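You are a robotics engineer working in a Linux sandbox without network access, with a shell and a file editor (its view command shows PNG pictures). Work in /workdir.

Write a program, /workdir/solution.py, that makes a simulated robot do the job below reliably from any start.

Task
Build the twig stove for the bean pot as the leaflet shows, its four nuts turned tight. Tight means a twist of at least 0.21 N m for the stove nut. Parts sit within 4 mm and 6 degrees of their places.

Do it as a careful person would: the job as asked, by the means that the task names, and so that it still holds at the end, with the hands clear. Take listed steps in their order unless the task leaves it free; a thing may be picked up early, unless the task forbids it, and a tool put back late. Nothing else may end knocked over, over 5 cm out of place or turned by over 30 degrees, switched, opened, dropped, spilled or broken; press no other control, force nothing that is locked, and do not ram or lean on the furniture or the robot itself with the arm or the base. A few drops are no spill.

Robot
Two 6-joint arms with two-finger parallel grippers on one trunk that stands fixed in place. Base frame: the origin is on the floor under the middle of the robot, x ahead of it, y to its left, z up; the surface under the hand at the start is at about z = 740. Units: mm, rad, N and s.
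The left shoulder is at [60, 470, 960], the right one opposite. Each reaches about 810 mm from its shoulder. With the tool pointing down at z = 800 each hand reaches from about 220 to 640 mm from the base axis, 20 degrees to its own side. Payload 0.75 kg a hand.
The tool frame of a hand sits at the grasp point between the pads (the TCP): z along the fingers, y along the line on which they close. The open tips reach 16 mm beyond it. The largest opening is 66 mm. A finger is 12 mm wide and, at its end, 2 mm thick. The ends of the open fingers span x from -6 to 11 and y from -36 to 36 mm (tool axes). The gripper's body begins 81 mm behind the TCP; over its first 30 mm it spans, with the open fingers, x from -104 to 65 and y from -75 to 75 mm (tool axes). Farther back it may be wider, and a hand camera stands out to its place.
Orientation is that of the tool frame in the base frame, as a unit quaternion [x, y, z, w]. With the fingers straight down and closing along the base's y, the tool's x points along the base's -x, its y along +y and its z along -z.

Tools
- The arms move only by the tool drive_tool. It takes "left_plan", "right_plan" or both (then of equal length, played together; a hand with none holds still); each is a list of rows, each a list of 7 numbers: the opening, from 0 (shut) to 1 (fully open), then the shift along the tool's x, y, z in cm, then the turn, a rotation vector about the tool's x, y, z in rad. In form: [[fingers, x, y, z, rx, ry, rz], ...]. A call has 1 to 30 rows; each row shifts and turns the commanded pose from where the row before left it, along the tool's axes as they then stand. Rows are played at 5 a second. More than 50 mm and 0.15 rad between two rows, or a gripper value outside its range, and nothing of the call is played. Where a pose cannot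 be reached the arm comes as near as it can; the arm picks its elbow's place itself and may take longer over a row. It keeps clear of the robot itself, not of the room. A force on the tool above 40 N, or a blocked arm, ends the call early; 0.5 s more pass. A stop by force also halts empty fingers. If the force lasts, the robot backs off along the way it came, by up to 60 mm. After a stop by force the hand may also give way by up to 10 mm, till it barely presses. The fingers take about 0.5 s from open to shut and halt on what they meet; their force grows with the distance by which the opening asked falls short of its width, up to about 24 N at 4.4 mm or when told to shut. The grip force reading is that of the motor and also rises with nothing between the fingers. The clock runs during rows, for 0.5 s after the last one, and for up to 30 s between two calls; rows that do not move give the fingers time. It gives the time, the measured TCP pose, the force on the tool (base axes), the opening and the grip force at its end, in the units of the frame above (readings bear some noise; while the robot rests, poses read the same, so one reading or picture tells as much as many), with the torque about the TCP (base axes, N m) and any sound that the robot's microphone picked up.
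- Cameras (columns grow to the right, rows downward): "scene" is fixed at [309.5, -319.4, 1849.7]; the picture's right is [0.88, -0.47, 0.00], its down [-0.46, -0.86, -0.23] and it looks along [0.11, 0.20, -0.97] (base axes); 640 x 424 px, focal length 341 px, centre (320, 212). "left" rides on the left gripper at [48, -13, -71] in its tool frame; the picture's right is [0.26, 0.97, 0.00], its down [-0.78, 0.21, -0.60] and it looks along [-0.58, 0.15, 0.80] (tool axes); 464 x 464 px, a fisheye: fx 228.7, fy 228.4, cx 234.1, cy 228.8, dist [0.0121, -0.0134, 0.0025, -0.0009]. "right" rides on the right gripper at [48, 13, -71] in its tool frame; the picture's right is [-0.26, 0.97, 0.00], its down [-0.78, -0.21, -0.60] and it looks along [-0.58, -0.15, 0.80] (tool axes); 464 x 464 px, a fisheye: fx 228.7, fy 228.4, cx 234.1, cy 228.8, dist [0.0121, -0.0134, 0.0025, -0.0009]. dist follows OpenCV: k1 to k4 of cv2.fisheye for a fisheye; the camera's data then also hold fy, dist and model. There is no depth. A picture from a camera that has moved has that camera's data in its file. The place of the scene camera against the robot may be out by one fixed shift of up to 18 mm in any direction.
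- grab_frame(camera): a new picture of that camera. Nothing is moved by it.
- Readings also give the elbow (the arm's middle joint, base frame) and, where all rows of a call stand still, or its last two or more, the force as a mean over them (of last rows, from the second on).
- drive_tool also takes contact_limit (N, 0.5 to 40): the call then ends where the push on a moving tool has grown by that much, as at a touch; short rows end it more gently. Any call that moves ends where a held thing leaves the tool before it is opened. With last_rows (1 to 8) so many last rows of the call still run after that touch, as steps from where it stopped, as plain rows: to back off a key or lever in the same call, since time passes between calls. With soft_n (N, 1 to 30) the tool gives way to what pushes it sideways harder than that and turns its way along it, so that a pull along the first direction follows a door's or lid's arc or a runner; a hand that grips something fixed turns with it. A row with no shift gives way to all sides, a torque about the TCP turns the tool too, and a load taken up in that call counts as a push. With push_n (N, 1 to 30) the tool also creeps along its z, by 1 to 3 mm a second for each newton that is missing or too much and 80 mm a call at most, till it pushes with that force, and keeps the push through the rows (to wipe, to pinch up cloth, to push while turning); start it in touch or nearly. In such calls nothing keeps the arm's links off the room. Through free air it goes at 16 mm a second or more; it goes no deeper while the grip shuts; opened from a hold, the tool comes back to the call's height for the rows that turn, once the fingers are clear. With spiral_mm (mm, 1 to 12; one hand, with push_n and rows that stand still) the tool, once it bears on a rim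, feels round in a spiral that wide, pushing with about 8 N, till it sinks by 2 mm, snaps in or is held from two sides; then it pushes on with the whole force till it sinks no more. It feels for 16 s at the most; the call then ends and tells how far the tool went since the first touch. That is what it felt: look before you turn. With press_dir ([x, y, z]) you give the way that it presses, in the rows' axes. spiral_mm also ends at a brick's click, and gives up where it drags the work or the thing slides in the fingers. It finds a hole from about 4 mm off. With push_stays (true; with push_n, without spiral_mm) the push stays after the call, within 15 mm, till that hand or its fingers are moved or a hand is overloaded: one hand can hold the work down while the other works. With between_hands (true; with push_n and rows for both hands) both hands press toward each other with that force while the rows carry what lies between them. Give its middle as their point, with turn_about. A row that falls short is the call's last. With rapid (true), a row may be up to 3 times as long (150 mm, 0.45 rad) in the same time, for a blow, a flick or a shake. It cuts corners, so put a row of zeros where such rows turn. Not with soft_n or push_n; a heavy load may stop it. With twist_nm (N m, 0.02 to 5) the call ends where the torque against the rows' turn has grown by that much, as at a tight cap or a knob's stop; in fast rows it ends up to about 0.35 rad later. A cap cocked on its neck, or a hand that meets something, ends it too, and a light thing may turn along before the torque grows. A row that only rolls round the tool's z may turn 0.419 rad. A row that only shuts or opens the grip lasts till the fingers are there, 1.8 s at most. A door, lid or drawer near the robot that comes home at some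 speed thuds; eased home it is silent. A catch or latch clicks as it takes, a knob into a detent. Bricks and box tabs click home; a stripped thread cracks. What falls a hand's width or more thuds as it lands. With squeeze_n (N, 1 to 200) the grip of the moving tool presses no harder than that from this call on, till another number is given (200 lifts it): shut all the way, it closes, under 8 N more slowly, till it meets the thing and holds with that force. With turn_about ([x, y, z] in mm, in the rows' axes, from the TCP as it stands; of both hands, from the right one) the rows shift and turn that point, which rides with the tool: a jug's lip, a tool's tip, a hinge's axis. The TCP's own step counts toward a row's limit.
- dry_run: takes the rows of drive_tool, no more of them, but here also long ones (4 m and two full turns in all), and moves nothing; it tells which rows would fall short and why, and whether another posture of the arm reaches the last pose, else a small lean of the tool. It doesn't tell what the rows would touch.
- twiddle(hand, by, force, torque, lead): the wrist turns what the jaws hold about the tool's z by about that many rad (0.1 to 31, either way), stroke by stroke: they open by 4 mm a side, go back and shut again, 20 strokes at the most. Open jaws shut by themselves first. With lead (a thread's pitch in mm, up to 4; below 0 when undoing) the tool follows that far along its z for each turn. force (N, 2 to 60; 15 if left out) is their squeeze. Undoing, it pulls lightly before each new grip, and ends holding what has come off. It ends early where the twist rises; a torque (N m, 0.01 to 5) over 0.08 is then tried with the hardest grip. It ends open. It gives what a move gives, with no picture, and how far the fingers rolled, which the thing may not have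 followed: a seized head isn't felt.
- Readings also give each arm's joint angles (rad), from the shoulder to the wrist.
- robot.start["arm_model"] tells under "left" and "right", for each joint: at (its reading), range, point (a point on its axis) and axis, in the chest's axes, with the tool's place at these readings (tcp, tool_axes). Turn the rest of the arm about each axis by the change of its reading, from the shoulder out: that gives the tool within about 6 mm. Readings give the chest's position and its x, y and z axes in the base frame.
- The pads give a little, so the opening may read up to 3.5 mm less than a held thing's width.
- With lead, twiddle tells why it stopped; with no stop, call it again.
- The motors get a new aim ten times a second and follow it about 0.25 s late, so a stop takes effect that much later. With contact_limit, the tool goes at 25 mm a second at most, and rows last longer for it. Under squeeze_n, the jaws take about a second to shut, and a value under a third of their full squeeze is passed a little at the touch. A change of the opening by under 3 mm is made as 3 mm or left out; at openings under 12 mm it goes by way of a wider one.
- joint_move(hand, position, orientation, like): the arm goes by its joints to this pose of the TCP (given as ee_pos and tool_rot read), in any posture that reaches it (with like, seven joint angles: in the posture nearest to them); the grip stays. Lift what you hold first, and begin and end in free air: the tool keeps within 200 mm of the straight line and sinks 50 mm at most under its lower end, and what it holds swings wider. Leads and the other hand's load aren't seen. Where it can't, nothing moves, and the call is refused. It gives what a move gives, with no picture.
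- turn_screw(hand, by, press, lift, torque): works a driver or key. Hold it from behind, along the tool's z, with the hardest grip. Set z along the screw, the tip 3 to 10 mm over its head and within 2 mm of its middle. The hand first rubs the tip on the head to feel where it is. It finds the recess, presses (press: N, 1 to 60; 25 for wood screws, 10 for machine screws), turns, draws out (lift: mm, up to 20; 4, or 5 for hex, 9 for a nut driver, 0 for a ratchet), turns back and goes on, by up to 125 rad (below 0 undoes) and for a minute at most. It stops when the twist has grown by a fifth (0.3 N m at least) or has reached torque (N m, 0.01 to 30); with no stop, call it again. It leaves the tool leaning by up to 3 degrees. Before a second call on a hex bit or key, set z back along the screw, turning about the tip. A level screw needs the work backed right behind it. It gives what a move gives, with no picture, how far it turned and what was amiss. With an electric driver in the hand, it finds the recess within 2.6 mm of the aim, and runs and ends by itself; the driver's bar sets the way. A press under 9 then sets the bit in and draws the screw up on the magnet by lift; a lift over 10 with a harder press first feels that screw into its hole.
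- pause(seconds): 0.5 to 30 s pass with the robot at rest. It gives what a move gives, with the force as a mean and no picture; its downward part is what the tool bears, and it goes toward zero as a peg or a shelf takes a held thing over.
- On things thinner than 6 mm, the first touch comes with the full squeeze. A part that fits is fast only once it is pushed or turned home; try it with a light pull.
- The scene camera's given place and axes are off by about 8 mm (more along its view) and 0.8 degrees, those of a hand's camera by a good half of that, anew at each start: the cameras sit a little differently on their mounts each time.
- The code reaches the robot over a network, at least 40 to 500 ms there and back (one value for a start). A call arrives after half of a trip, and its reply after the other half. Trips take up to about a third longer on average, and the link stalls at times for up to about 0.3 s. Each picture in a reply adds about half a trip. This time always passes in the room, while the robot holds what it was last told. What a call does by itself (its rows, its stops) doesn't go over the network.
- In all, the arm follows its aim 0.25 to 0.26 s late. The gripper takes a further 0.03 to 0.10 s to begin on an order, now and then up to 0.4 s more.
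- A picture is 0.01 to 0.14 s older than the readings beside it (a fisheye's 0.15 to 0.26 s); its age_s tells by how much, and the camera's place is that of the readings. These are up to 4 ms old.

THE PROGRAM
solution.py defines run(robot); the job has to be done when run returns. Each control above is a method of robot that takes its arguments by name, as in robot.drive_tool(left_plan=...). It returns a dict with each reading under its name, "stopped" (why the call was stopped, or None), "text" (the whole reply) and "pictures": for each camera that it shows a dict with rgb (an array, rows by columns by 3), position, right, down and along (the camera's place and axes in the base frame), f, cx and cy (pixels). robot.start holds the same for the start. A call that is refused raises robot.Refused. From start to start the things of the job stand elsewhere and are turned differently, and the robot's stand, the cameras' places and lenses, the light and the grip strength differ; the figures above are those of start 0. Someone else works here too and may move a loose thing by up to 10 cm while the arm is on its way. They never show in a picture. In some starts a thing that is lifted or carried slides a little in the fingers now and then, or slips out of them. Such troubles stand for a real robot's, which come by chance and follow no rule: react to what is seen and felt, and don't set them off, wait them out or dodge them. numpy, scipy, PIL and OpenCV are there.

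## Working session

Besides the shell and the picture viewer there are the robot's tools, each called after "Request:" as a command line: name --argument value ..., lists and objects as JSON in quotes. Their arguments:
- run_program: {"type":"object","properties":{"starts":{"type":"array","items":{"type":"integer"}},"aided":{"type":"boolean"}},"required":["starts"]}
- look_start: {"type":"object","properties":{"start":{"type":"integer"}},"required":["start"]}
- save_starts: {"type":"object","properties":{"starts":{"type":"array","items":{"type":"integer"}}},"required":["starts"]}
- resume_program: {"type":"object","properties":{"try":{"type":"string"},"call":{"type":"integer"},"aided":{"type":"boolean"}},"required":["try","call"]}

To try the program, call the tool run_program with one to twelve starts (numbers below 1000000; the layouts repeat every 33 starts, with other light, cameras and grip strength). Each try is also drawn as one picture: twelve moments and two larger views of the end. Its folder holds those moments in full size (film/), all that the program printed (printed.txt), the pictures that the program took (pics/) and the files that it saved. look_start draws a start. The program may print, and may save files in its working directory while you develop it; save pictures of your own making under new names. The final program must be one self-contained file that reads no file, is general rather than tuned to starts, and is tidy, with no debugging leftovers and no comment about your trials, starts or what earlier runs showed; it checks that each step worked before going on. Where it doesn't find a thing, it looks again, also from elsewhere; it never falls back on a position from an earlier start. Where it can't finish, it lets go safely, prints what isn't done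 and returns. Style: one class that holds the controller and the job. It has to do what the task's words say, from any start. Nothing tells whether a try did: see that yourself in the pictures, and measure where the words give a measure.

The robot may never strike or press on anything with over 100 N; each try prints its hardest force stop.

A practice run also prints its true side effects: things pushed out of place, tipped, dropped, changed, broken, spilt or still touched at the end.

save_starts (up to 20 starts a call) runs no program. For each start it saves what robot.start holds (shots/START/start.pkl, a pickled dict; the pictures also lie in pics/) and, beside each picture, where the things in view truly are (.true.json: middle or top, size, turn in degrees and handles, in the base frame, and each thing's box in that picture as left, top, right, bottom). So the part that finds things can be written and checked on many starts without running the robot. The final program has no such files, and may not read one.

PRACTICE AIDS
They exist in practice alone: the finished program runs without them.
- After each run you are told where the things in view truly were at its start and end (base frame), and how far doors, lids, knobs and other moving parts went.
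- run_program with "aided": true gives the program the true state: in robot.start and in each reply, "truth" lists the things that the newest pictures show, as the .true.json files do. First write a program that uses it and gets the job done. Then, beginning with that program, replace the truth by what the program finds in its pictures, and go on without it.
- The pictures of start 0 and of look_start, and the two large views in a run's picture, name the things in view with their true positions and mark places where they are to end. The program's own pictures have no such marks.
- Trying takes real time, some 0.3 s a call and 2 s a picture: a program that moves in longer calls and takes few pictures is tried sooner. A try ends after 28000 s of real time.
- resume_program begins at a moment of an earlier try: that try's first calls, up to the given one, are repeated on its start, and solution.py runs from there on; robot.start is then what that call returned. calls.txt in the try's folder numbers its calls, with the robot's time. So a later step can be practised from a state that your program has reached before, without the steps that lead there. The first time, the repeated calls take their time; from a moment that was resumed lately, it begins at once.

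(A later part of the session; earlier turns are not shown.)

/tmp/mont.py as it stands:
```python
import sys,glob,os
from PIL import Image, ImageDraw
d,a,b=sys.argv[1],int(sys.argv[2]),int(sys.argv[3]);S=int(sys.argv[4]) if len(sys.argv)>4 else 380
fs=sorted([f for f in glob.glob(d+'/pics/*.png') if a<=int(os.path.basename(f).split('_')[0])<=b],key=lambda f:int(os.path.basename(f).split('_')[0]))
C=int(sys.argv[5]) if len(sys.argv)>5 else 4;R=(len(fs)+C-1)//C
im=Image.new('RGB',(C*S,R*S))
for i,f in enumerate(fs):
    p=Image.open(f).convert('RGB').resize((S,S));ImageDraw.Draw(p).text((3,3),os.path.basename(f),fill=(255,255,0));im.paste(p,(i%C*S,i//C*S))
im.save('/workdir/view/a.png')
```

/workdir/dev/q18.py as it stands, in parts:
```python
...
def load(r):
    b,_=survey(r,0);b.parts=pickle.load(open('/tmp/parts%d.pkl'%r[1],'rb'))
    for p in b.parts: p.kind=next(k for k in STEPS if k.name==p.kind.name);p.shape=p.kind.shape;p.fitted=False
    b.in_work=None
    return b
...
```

```bash
cd /workdir; cat dev/src/h_find.py dev/src/h_plan.py; sed -n 1,207p dev/src/b_shape.py | grep -n "class Place" -A60
```

```text
    def screens(self, picture, thing):
        """What may hide the thing in a hand camera's picture."""
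        things = [*self.things(), *self.other(picture.arm).bulk(), picture.arm.load]
        return [other for other in things if other not in (thing, None) and other.shape is not TABLE_TOP]

    def locate(self, picture, thing, guess, spread, *others):
        """Matches a thing near a guess of its pose; or more widely around other guesses, if it fits clearly better."""
        screens = self.screens(picture, thing)
        match = Fit([picture], thing.shape, guess, spread, screens).best()
        score = match.share - match.demerit
        if score < 0.6 + 0.2 * self.setbacks and match.length and others:
            wide = [Fit([picture], thing.shape, each, 8 * spread, screens).best(6) for each in others]
            self.note('    wide', match.share, max(wide, key=merit).share, show(inverse(guess) @ max(wide, key=merit).pose)) #DEV
            better = [each for each in wide if each.share - each.demerit > score + 0.1]
            match = max((each for each in better if each.length > 0.6 * match.length), key=merit, default=match)
        self.mark(picture, thing.shape, match) #DEV
        return match if thing.fitted else right_way_round([picture], thing.kind, match, screens)

    def drift(self, picture, mark):
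        """The match of a large thing, which shows how far the camera is from where the arm has it."""
        eye = pose(carry(inverse(mark.pose), picture.eye))
        spread = doubt((2.3, 2.3, 0.2), (0.3, 0.3, 0.45), eye) if mark is self.board else doubt(2.3, 0.45, eye)
        match = self.locate(picture, mark, mark.pose, spread, mark.pose) #DEV
        self.note('drift', match.share, match.length, match.surprise, show(inverse(mark.pose) @ match.pose)) #DEV
        return match #DEV
        return self.locate(picture, mark, mark.pose, spread, mark.pose)

    def steady(self, picture, mark):
        """The picture, with its camera's pose corrected by a large thing, if enough of that shows."""
        match = self.drift(picture, mark)
        if match.length > 500 and match.share > 0.43:
            picture.frame = mark.pose @ inverse(match.pose) @ picture.frame
        return picture

    def view(self, target, distance, shunned=(), slant=20):
        """A list with one picture of the target, by the free hand that sees it best; empty if neither does."""
        views = [(*self.viewpoint(arm, target, distance, slant * DEG, self.things(), self.things(), shunned, 830), arm)
                 for arm in self.arms if not arm.load]
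        _, tool, arm = min(views, key=lambda each: each[0])
        if tool is None:
            return []
        self.travel(arm, tool, 66)
        return [self.steady(self.look(arm), self.board)]

    def two_views(self, target, distance):
        pictures = self.view(target, distance)
        return pictures + self.view(target, distance, [picture.eye for picture in pictures], 35)

    def search(self, kinds, pictures, rounds):
        """Finds such parts in the pictures, and goes on looking where they may be till none is lacking."""
        for count in range(rounds + 1):
            search = Search(pictures, self.board, self.things())
            self.parts += search.find(kinds, max(0.54 - 0.03 * count, 0.45))
            kinds = search.wanted
            self.say('search', count, [kind.name for kind in kinds], np.round(search.leads[:2]).tolist()) #DEV
            if not kinds or count == rounds:
                break
            for target in search.leads[:2] + search.blind_spots(50 + 25 * count, 2 + count):
                near = [picture.eye for picture in pictures if norm(picture.eye - target) < 280]
                pictures = pictures + self.view(target, 200, near)

    def stove(self):
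        return [part for part in self.parts if part.fitted] + [self.base]

    def shift_stove(self, change):
        for thing in self.stove():
            thing.pose = change @ thing.pose

    def off_stove(self, thing):
        return gap_at(thing.middle, [Thing(STOVE, self.base.pose)])

    def find_stove(self):
        """Measures the pose of the base and what is fitted to it anew; by the top, once that hides the base."""
        mark = next(thing for thing in self.stove() if thing.shape in (TOP, BASE))
        pictures, before = self.two_views(mark.middle, 260), mark.pose

        def fit(guess):
            screens = [Thing(thing.shape, guess @ inverse(before) @ thing.pose) if thing.fitted else thing
                       for thing in self.things(mark) if thing.kind]
            return Fit(pictures, mark.shape, guess, doubt((4, 4, 1.5), (0.6, 0.6, 2.5)), screens).best()

        stances = [turned(Z * angle * DEG) @ pose(turn=before[:3, :3]) for angle in range(-40, 41, 2)]
        places = before[:3, 3] + grid(-112, 112, -112, 112, 4)
        guesses = scan(pictures, mark.shape, stances, places, most=150)[:3] if pictures else []
        match = max(map(fit, [before] + [guess for _, guess in guesses]), key=merit)
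        self.say('base', match.share, match.length, show(inverse(before) @ match.pose)) #DEV
        if match.share < 0.35:
            raise Setback("the stove was not found again")
        self.shift_stove(match.pose @ inverse(before))

    def find_part(self, part):
        """Finds a part that may have slipped or been moved: in a seat, where it was, below there, else anywhere."""
        kind, others = part.kind, self.things(part)
        spot = np.r_[part.middle[:2], Search([], self.board, others).ground(part.middle[None]) + part.shape.middle[2]]
        pictures = self.two_views(spot, 130 + 1.5 * part.shape.radius)

        def fit(guess, shift, turn):
            return Fit(pictures, part.shape, guess, doubt(shift, turn, pose(part.shape.middle)), others).best(8)

        search = Search(pictures, self.board, others)
        unmoved = resting(pictures, kind, fit(part.pose, 5, 10 if kind.small else 4), others)
        matches = [right_way_round(pictures, kind, unmoved, others), search.identify(kind, spot)]
        match = max((each for each in matches if search.plausible(kind, each)), key=support, default=Match(part.pose))
        self.say('found', kind.name, match.share, match.length, show(inverse(part.pose) @ match.pose)) #DEV
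        seat = min(self.vacant(kind), key=lambda place: norm((place.pose - part.pose)[:2, 3]))
        seated = fit(seat.pose, 1, 0.5) if norm((seat.pose - part.pose)[:2, 3]) < 20 else Match(seat.pose)
        self.note('    in seat', seated.share, seated.length, seated.surprise) #DEV
        if seat.bears_out(seated) and support(seated) > 0.6 * support(match):
            part.pose = right_way_up(pictures, kind, seat.pose, others) if kind is NUTS else seat.pose
        elif match.share > 0.5:
            part.pose = right_way_up(pictures, kind, match.pose, others)
        else:
            self.parts.remove(part)
            self.search([kind], pictures, 5)
    # ---- planning

    @staticmethod
    def effort(arm, tools, opening, lift, things):
        """How awkward each of these poses of the tool is, with the way up from it; infinite if it can't be had.

        Poses that leave the fingertips too little room are raised a little, in place.
        """
        leeway = np.min([arm.leeway(arm.solve(raised(tools, height))) for height in (0, lift)], 0)
        balls = Hand(opening).balls(arm.sign)
        margins = np.outer(np.minimum(0.06 * (17 - balls[:, 2]), 7), (0, 0, 0, 1))
        gaps = np.full(len(tools), -10.0)
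        reached = (leeway > -0.01) & (tools[:, 2, 2] < -0.25)
        gaps[reached] = clearance(tools[reached], balls + margins, things, 8.0)
        rises = np.where(gaps > -3.5, np.clip(2 - gaps, 0, 4.5), 0)
        tools[:, 2, 3] += rises
        gaps[rises > 0] = clearance(tools[rises > 0], balls + margins, things, 8.0)
        able = gaps > -6
        cramped = able & (gaps < 0.3)
        able[cramped] = clearance(tools[cramped], balls + 0.35 * margins, things, 8.0) > -1
        efforts = (40 * np.maximum(0.25 - leeway, 0) ** 2 + (10 - 100 * leeway) * (leeway < 0.07)
                   + 0.03 * (8 - gaps) ** 2 + 3 * cramped + 0.2 * rises
                   + 2 * (1 + tools[:, 2, 2]) + 8 * tools[:, 2, 1] ** 2 + 7 * arm.distrust(tools))
        return np.where(able, efforts, np.inf)

    def grip_efforts(self, part, frame, gape, lift, shunned, for_good=False):
        """The efforts and the tool's poses for the part at this pose, by arm, fold and grip.

        Unless it is to stay there for good, the shoulder has to be strong enough to lift it.
        """
        kind, things = part.kind, self.things(part) + list(shunned)
        tools = np.array([kind.squared(frame) @ kind.folds[:, None] @ kind.grips] * 2)
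        efforts = np.zeros(tools.shape[:3])
        for (side, arm), width in itertools.product(enumerate(self.arms), np.unique(kind.widths)):
            chosen = np.broadcast_to(kind.widths == width, efforts.shape[1:])
            some = tools[side, chosen]
            overload = np.maximum(arm.overload(arm.solve(some), kind.weight, frame[:3, 3]) + 0.07, 0)
            efforts[side, chosen] = (self.effort(arm, some, min(width + 2 * gape, 66), lift, things)
                                     + (10 if for_good else 600) * overload ** 2)
            tools[side, chosen] = some
        return efforts + kind.strains, tools

    def taking(self, part, *shunned):
        """The efforts and the tool's poses for taking the part from where it is."""
        return self.grip_efforts(part, part.pose, part.kind.gape, self.depth(part) + 15, shunned)

    def prising(self, part, skew):
        """The efforts and the tool's poses for pinching a slab askew and raising it till it lies along the fingers.

        On the way, the fingers are taken to overlap, so that nothing else can be between them.
        """
        efforts, tools = self.grip_efforts(part, part.pose @ skew.seeming(), part.kind.gape + skew.extra() / 2, 28, ())
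        for share in (0, 0.5, 1):
            efforts += self.grip_efforts(part, part.pose @ skew.seeming(share), -4, 40, ())[0] / 3
        heights = (inverse(skew.quarter) @ part.kind.folds[:, None] @ part.kind.grips @ pose(PINCH))[..., 2, 3]
        return np.where(heights > skew.corner[2] - 18, efforts + 10 * skew.angle ** 2, np.inf), tools

    def putting(self, part, place, *shunned):
        """The efforts of putting the part there, by arm and grip."""
        frame, lift = raised(place.pose, place.fall), place.entry + 10 - place.fall
        return self.grip_efforts(part, frame, 5, lift, shunned, place.host is not self.board)[0].min(1)

    def depth(self, part):
        """How far the part has to be lifted to be clear of what is around it."""
        heights = np.arange(5, 125, 5)
        gaps = clearance(poses(np.outer(heights, Z), np.eye(3)) @ part.pose, part.shape.balls, self.things(part))
        return heights[np.argmax(gaps > 4.5)]

    def seats(self, kind):
        host = next(part for part in self.parts if part.kind is TOPS) if kind in (NUTS, RESTS) else self.base
        return [Place(host, frame, kind.entry, kind.fall, 0.0) for frame in kind.seats]

    def vacant(self, kind):
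        fitted = [part for part in self.parts if part.kind is kind and part.fitted]
        return [seat for seat in self.seats(kind) if not any(map(seat.has, fitted))]

    def loose(self, *kinds):
        return [part for part in self.parts if part.kind in kinds and not part.fitted]

    def holder(self, part):
        return next((arm for arm in self.arms if arm.load is part), None)

    def free_spots(self, part, things):
        """Some poses on the board, in its frame, with room for the part and the fingers."""
        spots = grid(-260, 160, -424, 424, 4)
        places = carry(self.board.pose, spots)
        empty = clearance(poses(places, np.eye(3)), np.array([(0, 0, 6, 0.0), (0, 0, 15, 0)]), things, 5.0) > 3
        borne = (np.abs(spots[:, :2]) + (44 if part.kind is GRATES else 24) <= BOARD.bounds[1, :2]).all(1)
        around, found = grid(-120, 120, -120, 120, 4), []
        for poise in part.kind.poises:
            local = carry(inverse(poise), around + carry(poise, part.shape.middle))
            needed = norm(local - np.clip(local, *part.shape.bounds)) < (16 if part.kind.small else 8)
            free = borne & (cv2.erode(np.uint8(empty).reshape(106, -1), np.uint8(needed).reshape(61, 61)).ravel() > 0)
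            handy = [(250, 90, TABLE), (250, -90, TABLE), (400, -200, TABLE), (380, 200, TABLE), part.middle]
            chosen = {norm(places[free] - point).argmin() for point in handy if free.any()}
            found += [pose(spots[free][index]) @ poise for index in chosen]
        return found

    def parkings(self, part, *shunned):
        """The places where the part can be left for the other hand, or for another grip."""
        kind, things = part.kind, self.things(part) + list(shunned)
        slots = self.seats(kind) + self.seats(FRONTS) * (kind is WALLS) if kind is self.step is not NUTS else []
        racks = kind.racks + [rack @ inverse(quarter) for rack in WALLS.racks + FRONTS.racks
                              for quarter in quarters(WALL)[1:] if kind in SHEETS and part.pose[2, 2] < 0.98]
        places = ([Place(self.board, rack, 0 if kind in (PANS, GRATES, TOPS) else 18) for rack in racks]
                  + [Place(slot.host, slot.frame, kind.entry, kind.fall) for slot in slots]
                  + [Place(self.board, spot) for spot in self.free_spots(part, things)])
        others = [thing.middle for thing in things if thing.kind in (kind, *SHEETS)]
        return [place for place in places
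                if not place.has(part) and clearance(place.pose[None], part.shape.balls, things)[0] > -2
                and all(norm((other - carry(place.pose, part.shape.middle)) * [1, 1, 0.5]) > 12 for other in others)]

    def relays(self, part, seat):
        """The seat and the parking places, with the effort of the rest of the way from each."""
        places = [seat] + self.parkings(part)
        efforts = np.array([self.putting(part, place).ravel() for place in places])
        links = (efforts[:, None] + efforts).min(2) + RELAY_EFFORT
        onward = np.array([place.onward for place in places])
        for _ in range(3):
            onward = np.minimum(onward, (links + onward).min(1))
        for place, effort in zip(places, onward):
            place.onward = effort
        return places

    def next_pair(self, parts, seats):
        """The part to fit next and its seat, of like parts that are shared out among the seats at the least effort.

        The easiest goes first, unless another would be hemmed in later on.
        """
        for part, seat in itertools.product(parts, seats):
            if seat.has(part):
                return part, seat

        def joined(take, put):
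            return min((take + put).min(), min(take.min(), 15) + min(put.min(), 15) + RELAY_EFFORT)

        def rank(pair):
            seat, part = seats[pair[0]], parts[pair[1]]
            others = [Thing(part.shape, other.pose) for other in seats if other is not seat]
            later = joined(self.taking(part, *others)[0].min(1), self.putting(part, seat, *others))
            return part is not self.in_work, 3 * efforts[pair] - 2 * later

        takes = [self.taking(part)[0].min(1) for part in parts]
        puts = [self.putting(parts[0], seat) for seat in seats]
        efforts = np.array([[joined(take, put) for take in takes] for put in puts])
        row, column = min(zip(*linear_sum_assignment(efforts)), key=rank)
        return parts[column], seats[row]

    def first_move(self, part, places):
        """The effort, the arm, its pose, and its grip's width and skew for the best way by one of these places.

        A slab that has fallen over may be pinched askew, and any edge of a brick will do as its top.
        """
        kind, ways, options = part.kind, [(part.pose, None)], []
        onward = np.min([self.putting(part, place) + place.onward for place in places], 0)[:, None]
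        onward += self.setbacks * self.random.random(onward.shape)
        if kind in SLABS and abs(part.pose[2, 1]) > 0.1:
            angles = -np.sign(part.pose[2, 1]) * np.arange(0, 61, 10) * DEG
            ways = [(part.pose @ quarter, Skew(BRICK, pose(), angle)) if kind is BRICKS
                    else (part.pose, Skew(part.shape, quarter, angle))
                    for quarter in quarters(part.shape) for angle in angles]
        for part.pose, skew in ways:
            efforts, tools = self.prising(part, skew) if skew else self.taking(part)
            best = side, _, grip = np.unravel_index((efforts + onward).argmin(), efforts.shape)
            options.append((part.pose, (efforts + onward)[best], self.arms[side], tools[best], kind.widths[grip], skew))
        part.pose, *plan = min(options, key=lambda option: option[1])
        return plan

143:class Place:
144-    """Where a part can be put: a pose on the base, the top or the board.
145-
146-    entry: the height over it at which the part begins to be guided
147-    fall: the height over it at which the part is let go
148-    onward: the effort of getting the part from here to its seat
149-    """
150-
151-    def __init__(self, host, frame, entry=0.0, fall=0.0, onward=np.inf):
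152-        self.host, self.frame, self.entry, self.fall, self.onward = host, frame, entry, fall, onward
153-
154-    @property
155-    def pose(self):
156-        return self.host.pose @ self.frame
157-
158-    @property
159-    def up(self):
160-        return self.host.pose[:3, 2]
161-
162-    def over(self, frames, height):
163-        return raised(frames, height, self.up)
164-
165-    def bears_out(self, match):
166-        """Whether a match begun here shows a part that is here; one that has gone deep in can't be far off."""
167-        return match.share > 0.48 and match.surprise < 20 + self.entry / 2
168-
169-    def guides(self, part):
170-        """Whether the part is so far in that it would slide home."""
171-        offset = carry(inverse(self.pose), part.pose[:3, 3])
172-        return norm(offset[:2]) < 7 and offset[2] < self.entry / 2
173-
174-    def has(self, part):
175-        """Whether the part sits here; a nut may still be up on its stud."""
176-        seen = inverse(self.pose) @ part.pose
177-        askew = min(norm(rotation_vector(seen @ fold)) for fold in part.kind.folds)
178-        return (norm(seen[:2, 3]) < 3.5 and -3.5 < seen[2, 3] < max(3.5, 1.2 * self.fall)
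179-                and askew < (12 if part.kind.round else 4) * DEG)
180-
181-
182-def screened(points, eye, things):
183-    """Which of the points the things hide from the eye."""
184-    hidden = np.zeros(len(points), bool)
185-    for thing in things:
186-        back = inverse(thing.pose)
187-        hidden |= thing.shape.hides(carry(back, points), carry(back, eye), 0.7)
188-    return hidden
189-
190-
191-def clearance(frames, balls, things, most=30.0):
192-    """For each frame, the least gap between the things and the balls that ride in that frame."""
193-    centres = carry_all(frames, balls[:, :3])
194-    radii = np.broadcast_to(balls[:, 3], centres.shape[:2])
195-    gaps = np.full(radii.shape, most)
196-    for thing in things:
197-        near = norm(centres - thing.middle) < thing.shape.radius + radii + gaps
198-        local = carry(inverse(thing.pose), centres[near])
199-        close = norm(local - np.clip(local, *thing.shape.bounds)) <= np.maximum(radii[near] + gaps[near], 0)
200-        near[near] = close
201-        gaps[near] = np.minimum(gaps[near], thing.shape.distance(local[close]) - radii[near])
202-    return gaps.min(1)
203-
```

```bash
cd /workdir; python /tmp/mont.py /workdir/runs/073_start216 962 993 300 6; echo
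```

```text
(no output)
```

View /workdir/view/a.png

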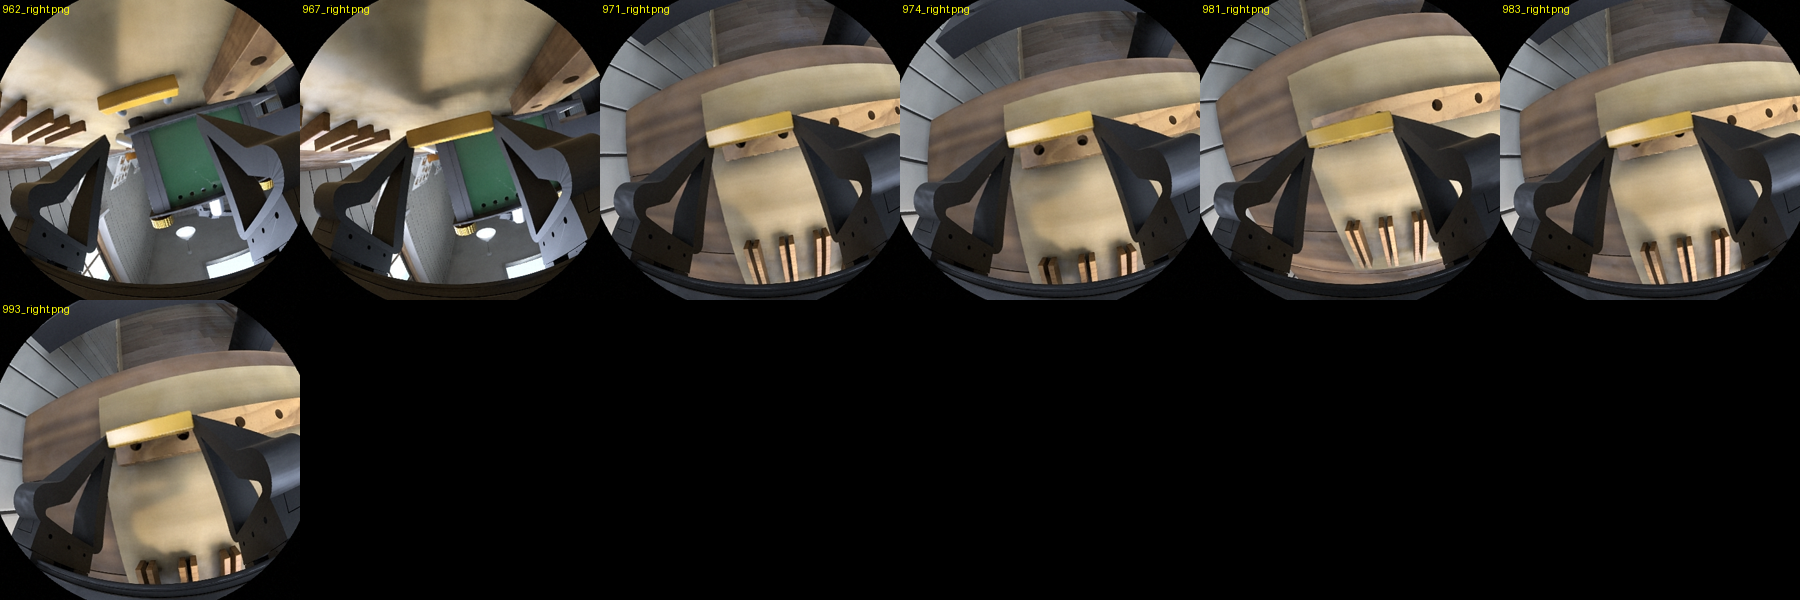

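```bash
cd /workdir; for s in 215 216 218; do ls runs/073_start$s/pics | grep png | sort -n | tail -1; done; cat /tmp/mont.py; python /tmp/mont.py /workdir/runs/073_start216 994 1400 250 8; echo
```

```text
1163_right.png
1141_right.png
1836_right.png
import sys,glob,os
from PIL import Image, ImageDraw
d,a,b=sys.argv[1],int(sys.argv[2]),int(sys.argv[3]);S=int(sys.argv[4]) if len(sys.argv)>4 else 380
fs=sorted([f for f in glob.glob(d+'/pics/*.png') if a<=int(os.path.basename(f).split('_')[0])<=b],key=lambda f:int(os.path.basename(f).split('_')[0]))
C=int(sys.argv[5]) if len(sys.argv)>5 else 4;R=(len(fs)+C-1)//C
im=Image.new('RGB',(C*S,R*S))
for i,f in enumerate(fs):
    p=Image.open(f).convert('RGB').resize((S,S));ImageDraw.Draw(p).text((3,3),os.path.basename(f),fill=(255,255,0));im.paste(p,(i%C*S,i//C*S))
im.save('/workdir/view/a.png')
```

View /workdir/view/a.png

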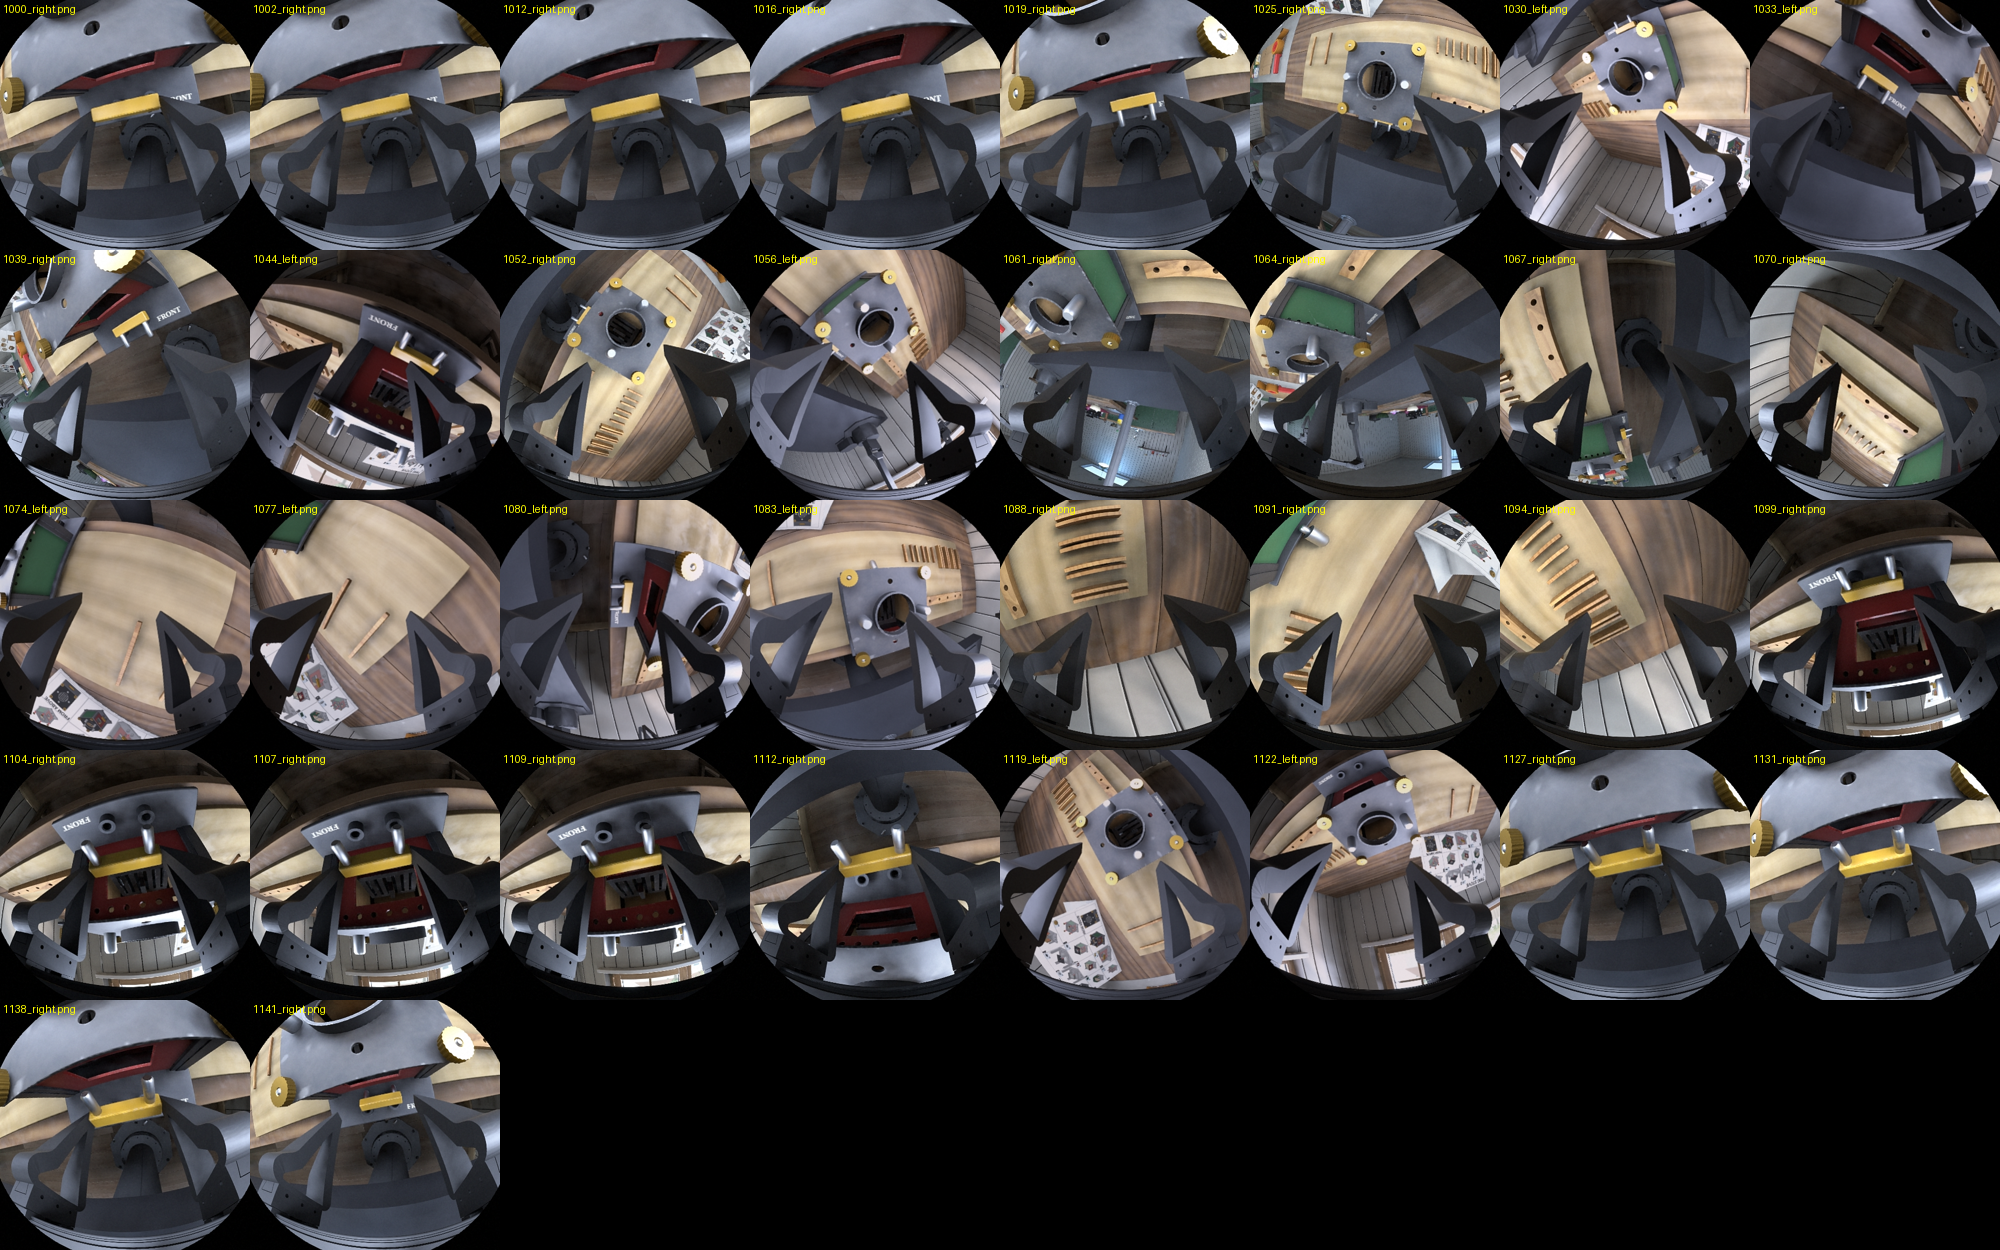

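```bash
cd /workdir; python /tmp/mont.py /workdir/runs/073_start216 790 960 250 8; echo
```

```text
(no output)
```

View /workdir/view/a.png

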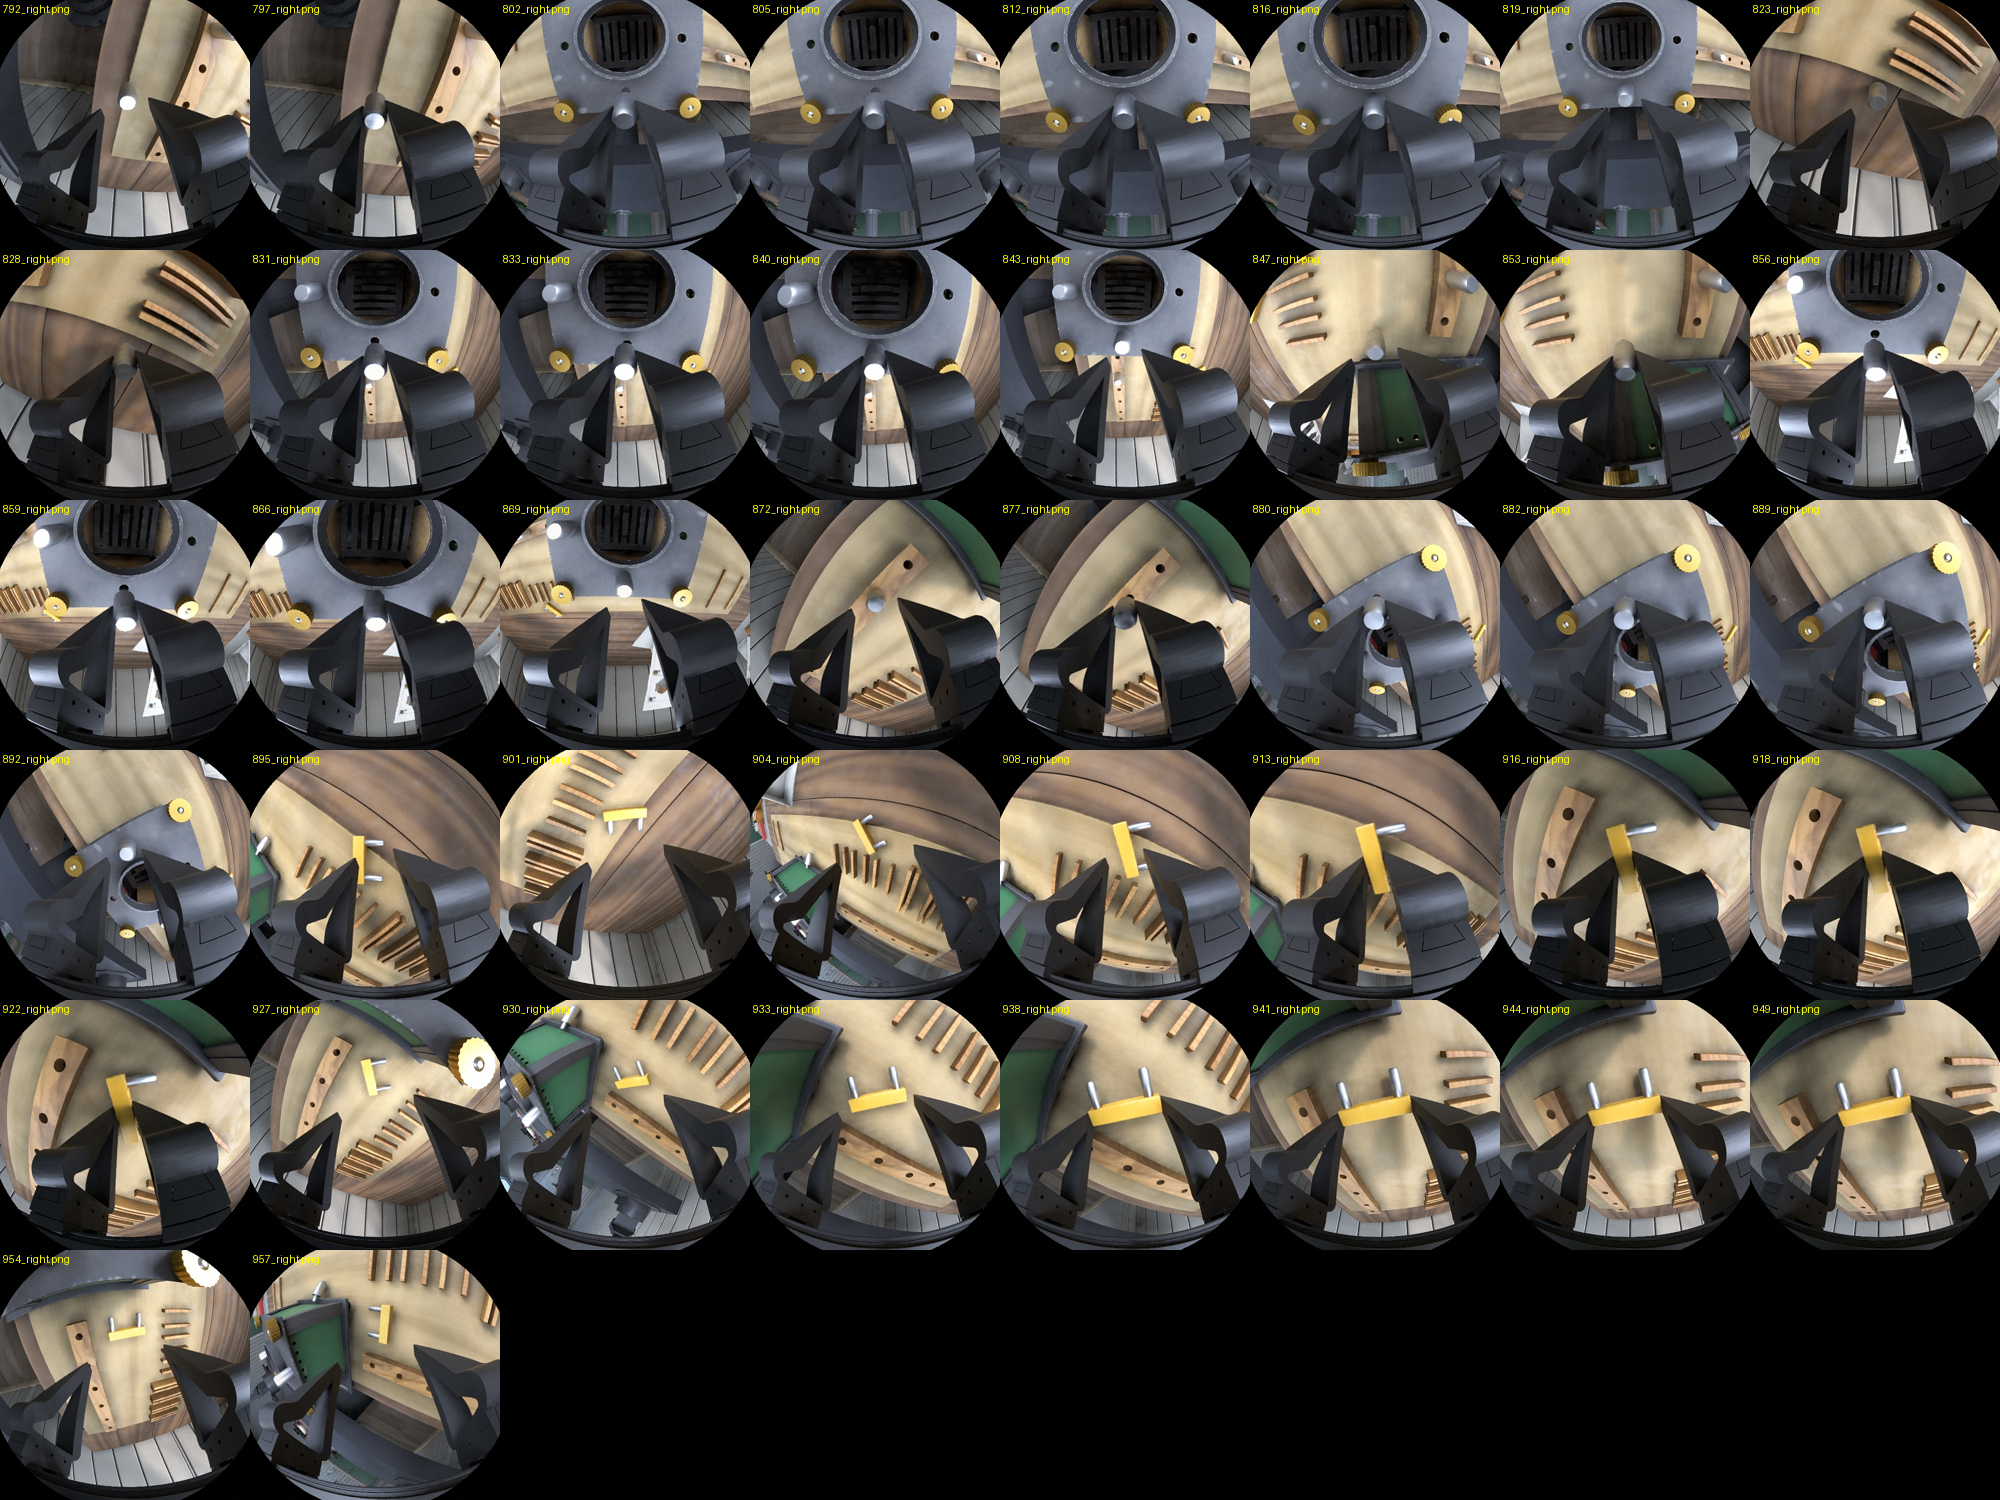

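```bash
cd /workdir; head -3 runs/073_start216/calls.txt | cut -c1-300; wc -l runs/073_start216/calls.txt; ls runs/073_start216 runs/073_start216/film; python - <<'E'
import json,glob,numpy as np
for n in (954,957,962,967,971,974,981,983,993,1000,1002):
    j=json.load(open(glob.glob(f'runs/073_start216/pics/{n}_*.json')[0]))
    print(n,{k:(np.round(v,2).tolist() if isinstance(v,list) else v) for k,v in j.items() if k in('position','along','right','down')})
E
cat dev/src/g_robot.py | sed -n 1,269p
```

```text
1 1.6 s joint_move
2 4.0 s joint_move
3 4.2 s grab_frame
1078 runs/073_start216/calls.txt
runs/073_start216:
calls.txt
film
film.png
pics
printed.txt
solution.py

runs/073_start216/film:
00_0s.png
01_60s.png
02_132s.png
03_212s.png
04_328s.png
05_502s.png
06_693s.png
07_908s.png
08_1121s.png
09_1392s.png
10_1713s.png
11_2098s.png
954 {'position': [422.9, -153.5, 932.3], 'right': [0.96, -0.0, 0.28], 'down': [-0.17, -0.79, 0.59], 'along': [0.22, -0.62, -0.75]}
957 {'position': [504.3, -276.4, 912.4], 'right': [0.16, -0.87, -0.46], 'down': [-0.77, -0.4, 0.5], 'along': [-0.62, 0.27, -0.74]}
962 {'position': [455.7, -300.2, 800.6], 'right': [-0.98, 0.04, 0.21], 'down': [0.21, 0.08, 0.97], 'along': [0.02, 1.0, -0.09]}
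967 {'position': [457.2, -300.2, 790.1], 'right': [-0.98, 0.05, 0.19], 'down': [0.19, 0.08, 0.98], 'along': [0.03, 1.0, -0.09]}
971 {'position': [418.0, -415.5, 903.2], 'right': [0.13, 0.97, -0.19], 'down': [0.99, -0.13, -0.02], 'along': [-0.05, -0.19, -0.98]}
974 {'position': [435.8, -413.1, 896.0], 'right': [0.11, 0.97, -0.22], 'down': [0.97, -0.15, -0.2], 'along': [-0.23, -0.2, -0.95]}
981 {'position': [397.8, -407.7, 891.4], 'right': [0.18, 0.96, -0.2], 'down': [0.96, -0.13, 0.24], 'along': [0.2, -0.23, -0.95]}
983 {'position': [418.9, -416.2, 898.8], 'right': [0.14, 0.98, -0.16], 'down': [0.99, -0.14, -0.03], 'along': [-0.05, -0.16, -0.99]}
993 {'position': [435.1, -414.2, 883.6], 'right': [0.11, 0.97, -0.22], 'down': [0.97, -0.15, -0.19], 'along': [-0.21, -0.19, -0.96]}
1000 {'position': [295.1, -64.6, 919.7], 'right': [-0.19, -0.97, -0.15], 'down': [-0.98, 0.17, 0.13], 'along': [-0.1, 0.18, -0.98]}
1002 {'position': [294.4, -60.2, 915.2], 'right': [-0.17, -0.98, -0.09], 'down': [-0.98, 0.16, 0.1], 'along': [-0.08, 0.1, -0.99]}
# --------------------------------------------------------------------------------- the robot

VIEW_TURNS = np.array([rotation(lean * DEG * spin[:3, 0]) @ roll[:3, :3] @ DOWN
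                       for lean, count in ((0, 1), (15, 8), (30, 8)) for spin in spins(count) for roll in spins(18)])
SURVEY = {"left": [(20, 30), (-60, 0), (80, 150), (60, 380), (-100, 420), (-140, 260), (-140, 90)],
          "right": [(20, -30), (-70, 0), (150, -130), (165, -290), (110, -430), (-80, -440), (-20, -260),
                    (-150, -300), (-150, -100)]}
RELAY_EFFORT = 3.0
TIGHT, AMPLY_TIGHT = 0.21, 0.31


class Setback(Exception):
    """A step did not work out and has to be tried afresh."""


class StoveBuilder:
    """The robot's controller and the job."""

    def __init__(self, robot):
        self.robot = robot
        self.left, self.right = self.arms = Arm("left"), Arm("right")
        self.fixtures = [Thing(TABLE_TOP, pose()), Thing(STAND, pose())]
        self.board = self.base = None
        self.parts = []
        self.step = self.in_work = self.seat = None
        self.setbacks = 0
        self.random = np.random.default_rng(0)
        self.read(robot.start)
        for arm in self.arms:
            if "pictures" not in robot.start or arm.side not in robot.start["pictures"]: break #DEV
            self.find_mount(arm)

    def things(self, *but):
        """All that is known to stand about, but for these things and for what the hands hold."""
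        left_out = [*but, self.left.load, self.right.load]
        return [thing for thing in self.fixtures + self.parts if thing not in left_out]

    def other(self, arm):
        return self.left if arm is self.right else self.right

    # ---- moving

    def read(self, reply):
        for arm in self.arms:
            arm.read(reply)
        return reply

    def swing(self, arm, joints):
        """Moves by the joints, after which the arm's command is known exactly."""
        arm.command, = arm.commands([joints])
        tool = arm.links(arm.command)[-1]
        self.read(self.robot.joint_move(
            hand=arm.side, position=tool[:3, 3].tolist(),
            orientation=Rotation.from_matrix(tool[:3, :3]).as_quat().tolist(),
            like=np.insert(arm.command * arm.signs, 2, 0).tolist()))

    def play(self, arm, path, rest=0, **options):
        """Takes the joints along a path, one point of it a row, and adds `rest` rows that stand still.

        Tells whether the move was ended by a twist that the options set as its limit.
        """
        whole = [arm.command]
        for command in arm.commands(list(path) + [path[-1]] * rest):
            size = norm(arm.row(whole[-1], command).reshape(2, 3) / [[4.8], [0.145]]).max()
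            whole += list(np.linspace(whole[-1], command, 2 + int(size / (3 if "rapid" in options else 1)))[1:])
        for first in range(0, len(whole) - 1, 30):
            commands = whole[first:first + 31]
            rows = [[float(arm.opening / 66), *arm.row(*pair).tolist()] for pair in zip(commands, commands[1:])]
            reply = self.robot.drive_tool(**{f"{arm.side}_plan": rows}, **options)
            arm.command = commands[-1]
            self.read(reply)
            if reply["stopped"] or "out of reach" in reply["text"] and len(rows) > 1:
                arm.target, arm.command = arm.joints, arm.joints + arm.sag(arm.joints) + arm.lead
                if "torque grew" in reply["text"]:
                    return True
                if not reply["stopped"]:
                    arm.refused.append(arm.tool_at(path[-1]))
                raise Setback(reply["stopped"] or "a pose was out of reach")
        return False

    @staticmethod
    def pace(arm, corners, stride):
        """Joint readings along a path with these corners, up to `stride` mm apart, with gentle ends."""
        fine = np.vstack([np.linspace(a, b, 8, endpoint=False) for a, b in zip(corners, corners[1:])] + [corners[-1]])
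        tools = np.array([arm.links(joints)[-1] for joints in fine])
        shifts = norm(np.diff(tools[:, :3, 3], axis=0))
        turns = norm(np.diff(tools[:, :3, :3], axis=0).reshape(-1, 9)) / 2 ** 0.5
        swings = np.abs(np.diff(fine, axis=0)).max(1)
        lengths = np.r_[0, np.cumsum(np.max([shifts, 350 * turns, 200 * swings], 0) + 1e-9)]
        count = int(np.ceil(lengths[-1] / stride))
        steps = np.r_[0.3, 0.7, np.ones(count - 1), 0.7, 0.3] if count > 1 else np.ones(1)
        marks = np.cumsum(steps) / steps.sum() * lengths[-1]
        return np.array([np.interp(marks, lengths, column) for column in fine.T]).T

    def slide(self, arm, goal, stride=12, rest=0, **options):
        """Moves the tool along a straight line."""
        corners = arm.solve(between(arm.tool_at(arm.target), arm.leaned(pose(arm.trim) @ goal), np.linspace(0, 1, 6)))
        if (arm.leeway(corners[1:]) < -0.08).any():
            raise Setback("a straight move would leave the arm's reach")
        self.play(arm, self.pace(arm, corners, stride), rest, **options)

    def settle(self, arm, goal, point, within, stride=6, tries=4):
        """Slides to the goal, and trims the way till the given point of the tool is within so much of its place."""
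        for count in range(tries):
            self.slide(arm, goal, stride)
            miss = carry(goal, point) - carry(arm.tool, point)
            self.note('settle', miss) #DEV
            if miss[2] < -4 and arm.force[2] > 18:
                raise Setback("the hand has met something")
            if norm(miss / within) < 1:
                break
            arm.trim = np.clip(arm.trim + 0.6 * miss, -9, 9)

    def set_fingers(self, arm, opening):
        arm.opening = opening
        self.play(arm, [arm.target])

    def route(self, arm, goal, things):
        """The legs up, across and down of the lowest clear way to these joint readings; it may bend inward."""
        balls = arm.balls()
        lowest = min(arm.tool[2, 3], arm.tool_at(goal)[2, 3])
        ways = itertools.product(np.arange(lowest, max(lowest + 1, 1100), 20), (0, 60, 130))
        ends = arm.tools_at([arm.rise(joints, 1000)[-1] for joints in (arm.target, goal)])
        room = min(14, clearance(ends, balls, things).min() - 2)
        for height, detour in sorted(ways, key=sum):
            up, down = arm.rise(arm.target, height), arm.rise(goal, height)[::-1]
            midway = (up[-1] + down[0]) / 2
            if detour:
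                midway = np.clip(arm.solve(pose(-detour * X) @ arm.tool_at(midway)), arm.LOW + 0.04, arm.HIGH - 0.04)
            across = [up[-1], midway, down[0]]
            if clearance(arm.tools_at(self.pace(arm, across, 15)), balls, things).min() > room:
                return up, across, down
        raise Setback("there is no clear way for the hand")

    def fly(self, arm, tool, opening=None, rest=1):
        """Takes the tool to a pose over the top of everything."""
        other = self.other(arm)
        arm.opening = arm.opening if opening is None else opening
        legs = self.route(arm, arm.solve(arm.leaned(tool)), self.things() + ([] if other.parked else other.bulk()))
        path = np.vstack([self.pace(arm, leg, stride) for leg, stride in zip(legs, (30, 42, 25)) if len(leg) > 1])
        arm.parked = False
        self.play(arm, path, rest)
        arm.trim = np.clip(0.5 * (arm.tool_at(arm.target) - arm.tool)[:3, 3], -5, 5)

    def travel(self, arm, tool, opening=None):
        """Takes the tool to a pose, after the other arm has made way."""
        self.park(self.other(arm))
        self.swing(arm, arm.target)
        self.fly(arm, tool, opening)

    def park(self, arm):
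        if not arm.parked:
            self.fly(arm, arm.home, rest=0)
            arm.parked = True

    # ---- seeing

    def grab(self, camera):
        return Picture(self.robot.grab_frame(camera=camera)["pictures"][camera])

    def look(self, arm):
        """A new picture from the arm's camera, with its fingers masked."""
        picture = self.grab(arm.side)
        picture.arm, picture.joints, picture.frame = arm, arm.joints, arm.tool @ arm.mount
        for piece in Hand(arm.width).pieces():
            picture.clear &= ~picture.patch(carry(inverse(arm.mount), piece))
        self.keep(picture) #DEV
        return picture

    def viewpoint(self, arm, target, distance, slant, screens, obstacles, shunned, floor, face=0 * X):
        """The cost and the tool's pose of the best view of the target, at about this distance and slant.

        The view is to be from another side than the shunned points, and along the normal of the face, if there is one.
        """
        turns = np.tile(VIEW_TURNS, (4, 1, 1))
        stretch = np.repeat([1, 1.25, 1.6, 2.2], len(VIEW_TURNS))
        sights = turns @ arm.mount[:3, :3] @ unit(Z - 0.38 * Y)
        eyes = target - distance * stretch[:, None] * sights
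        tools = poses(eyes - turns @ arm.mount[:3, 3], turns)
        joints = arm.solve(tools)
        costs = (4 * stretch + 4 * np.abs(np.arccos(-sights[:, 2]) - slant) + 0.4 * norm(joints - arm.joints)
                 + 10 * screened(eyes, target, screens) + self.random.random(len(eyes)) - 12 * np.abs(sights @ face))
        for point in shunned:
            costs += 4 * np.exp(-(norm(sights - unit(target - point)) / 0.5) ** 2)
        order = np.argsort(costs)
        order = order[(arm.leeway(joints[order]) > 0.1) & (tools[order, 2, 3] > floor)]
        for some in np.array_split(order, len(order) // 40 + 1):
            free = some[clearance(tools[some], arm.balls(), obstacles) > 24]
            if len(free):
                return costs[free[0]], tools[free[0]]
        return np.inf, None

    def find_mount(self, arm):
        """Learns where the camera sits from how it shows the open fingers."""
        picture = Picture(self.robot.start["pictures"][arm.side])
        picture.frame = pose()
        match = Fit([picture], Hand(arm.width), inverse(arm.mount), doubt(4.5, 0.3, arm.mount)).best(8)
        arm.mount = inverse(match.pose)

    def overview(self):
        """Finds the board and the base roughly with the scene camera; the arms move if they hide them."""
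        for waist in (0.0, 0.5, 0.9, 0.25):
            for arm in self.arms[::-1]:
                self.swing(arm, arm.solve(arm.home) + waist * arm.sign * np.eye(6)[0])
            scene, robot = self.grab("scene"), self.fixtures + self.left.bulk() + self.right.bulk()
            stances = [pose(Z * BOARD_TOP, rotation(Z * angle * DEG)) for angle in range(-10, 11, 2)]
            guesses = scan([scene], LAID_BOARD, stances, grid(280, 620, -300, 200, 6), most=300)[:3]
            board = max((Fit([scene], LAID_BOARD, guess, doubt(5, (0.3, 0.3, 1.5)), robot[1:]).best()
                         for _, guess in guesses), key=merit)
            guesses = scan([scene], BASE, spins(72), carry(board.pose, grid(-130, 200, -200, 200, 6)), most=200)[:6]
            base = max((Fit([scene], BASE, guess, doubt(4, (1, 1, 3)), robot[1:]).best(2)
                        for _, guess in guesses), key=merit)
            in_view = base.length * norm(scene.eye - base.pose[:3, 3]) / scene.focal[0]
            self.note('overview', board.share, base.share, in_view) #DEV
            if min(board.share, base.share) > 0.5 and in_view > 1500:
                level = upright(board.pose, BOARD_TOP)
                self.board = Thing(BOARD, level)
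                self.base = Thing(BASE, upright(level @ inverse(board.pose) @ base.pose, BOARD_TOP))
                return
        raise Setback("the board and the base were not found")

    def survey(self):
        """Pictures of all of the board and of the table around it."""
        pictures = []
        for arm in self.arms:
            taken = []
            for x, y in SURVEY[arm.side]:
                target, eyes = carry(self.board.pose, (x, y, 15)), [each.eye for each in taken]
                _, tool = self.viewpoint(arm, target, 255, 15 * DEG, [], self.things(), eyes, 940)
                if tool is not None:
                    self.travel(arm, tool, 66)
                    taken.append(self.look(arm))
            self.park(arm)
            pictures += taken
        return pictures

    def calibrate(self, pictures):
        """Learns the arms' errors, and the poses of the base and the board."""
        marks = [self.base, self.board, Thing(TOP, self.board.pose @ pose((60, 328, 10)))]
        spreads = [doubt(4, (1.5, 2, 1)), doubt(0.4, 0.1), doubt((3, 3, 0.4), (0.1, 0.1, 1))]
        calibration = Calibration(self.arms, marks, spreads, doubt((15, 15, 0), (0, 0, 1), self.board.pose))

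        def seek(picture, mark):
            return picture, mark, calibration.seek(picture, mark, marks + [Thing(RACKED, self.board.pose)])

        for arm in self.arms:
            own = [picture for picture in pictures if picture.arm is arm]
            first = max((seek(picture, self.base) for picture in own[:3]), key=lambda sighting: sighting[2].merit)
            calibration.learn(*first)
            for picture, mark in itertools.product(own, marks):
                if (picture, mark) != first[:2]:
                    calibration.learn(*seek(picture, mark))
        for picture in pictures:
            picture.frame = picture.arm.tool_at(picture.joints) @ picture.arm.mount
        self.say('calibrated', len(calibration.sightings)) #DEV

    def get_bearings(self):
        """Learns where the cameras, the arms and all things of the job are."""
        self.fixtures, self.parts = self.fixtures[:2], []
        self.overview()
        leaflet = Thing(LEAFLET, self.board.pose @ pose((-15, -15, 0)))
        aside = min(self.board.pose[1, 3], -18)
        self.right.elbow_room = 20 - aside
        self.fixtures += [self.board, self.base, leaflet, Thing(WALL_AND_SILL, pose(Y * aside))]
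        pictures = self.survey()
        self.checkpoint('surveyed') #DEV
        self.calibrate(pictures)
        leaflet.pose = self.board.pose
        self.search([kind for kind in STEPS for _ in kind.seats], pictures, 2)
```

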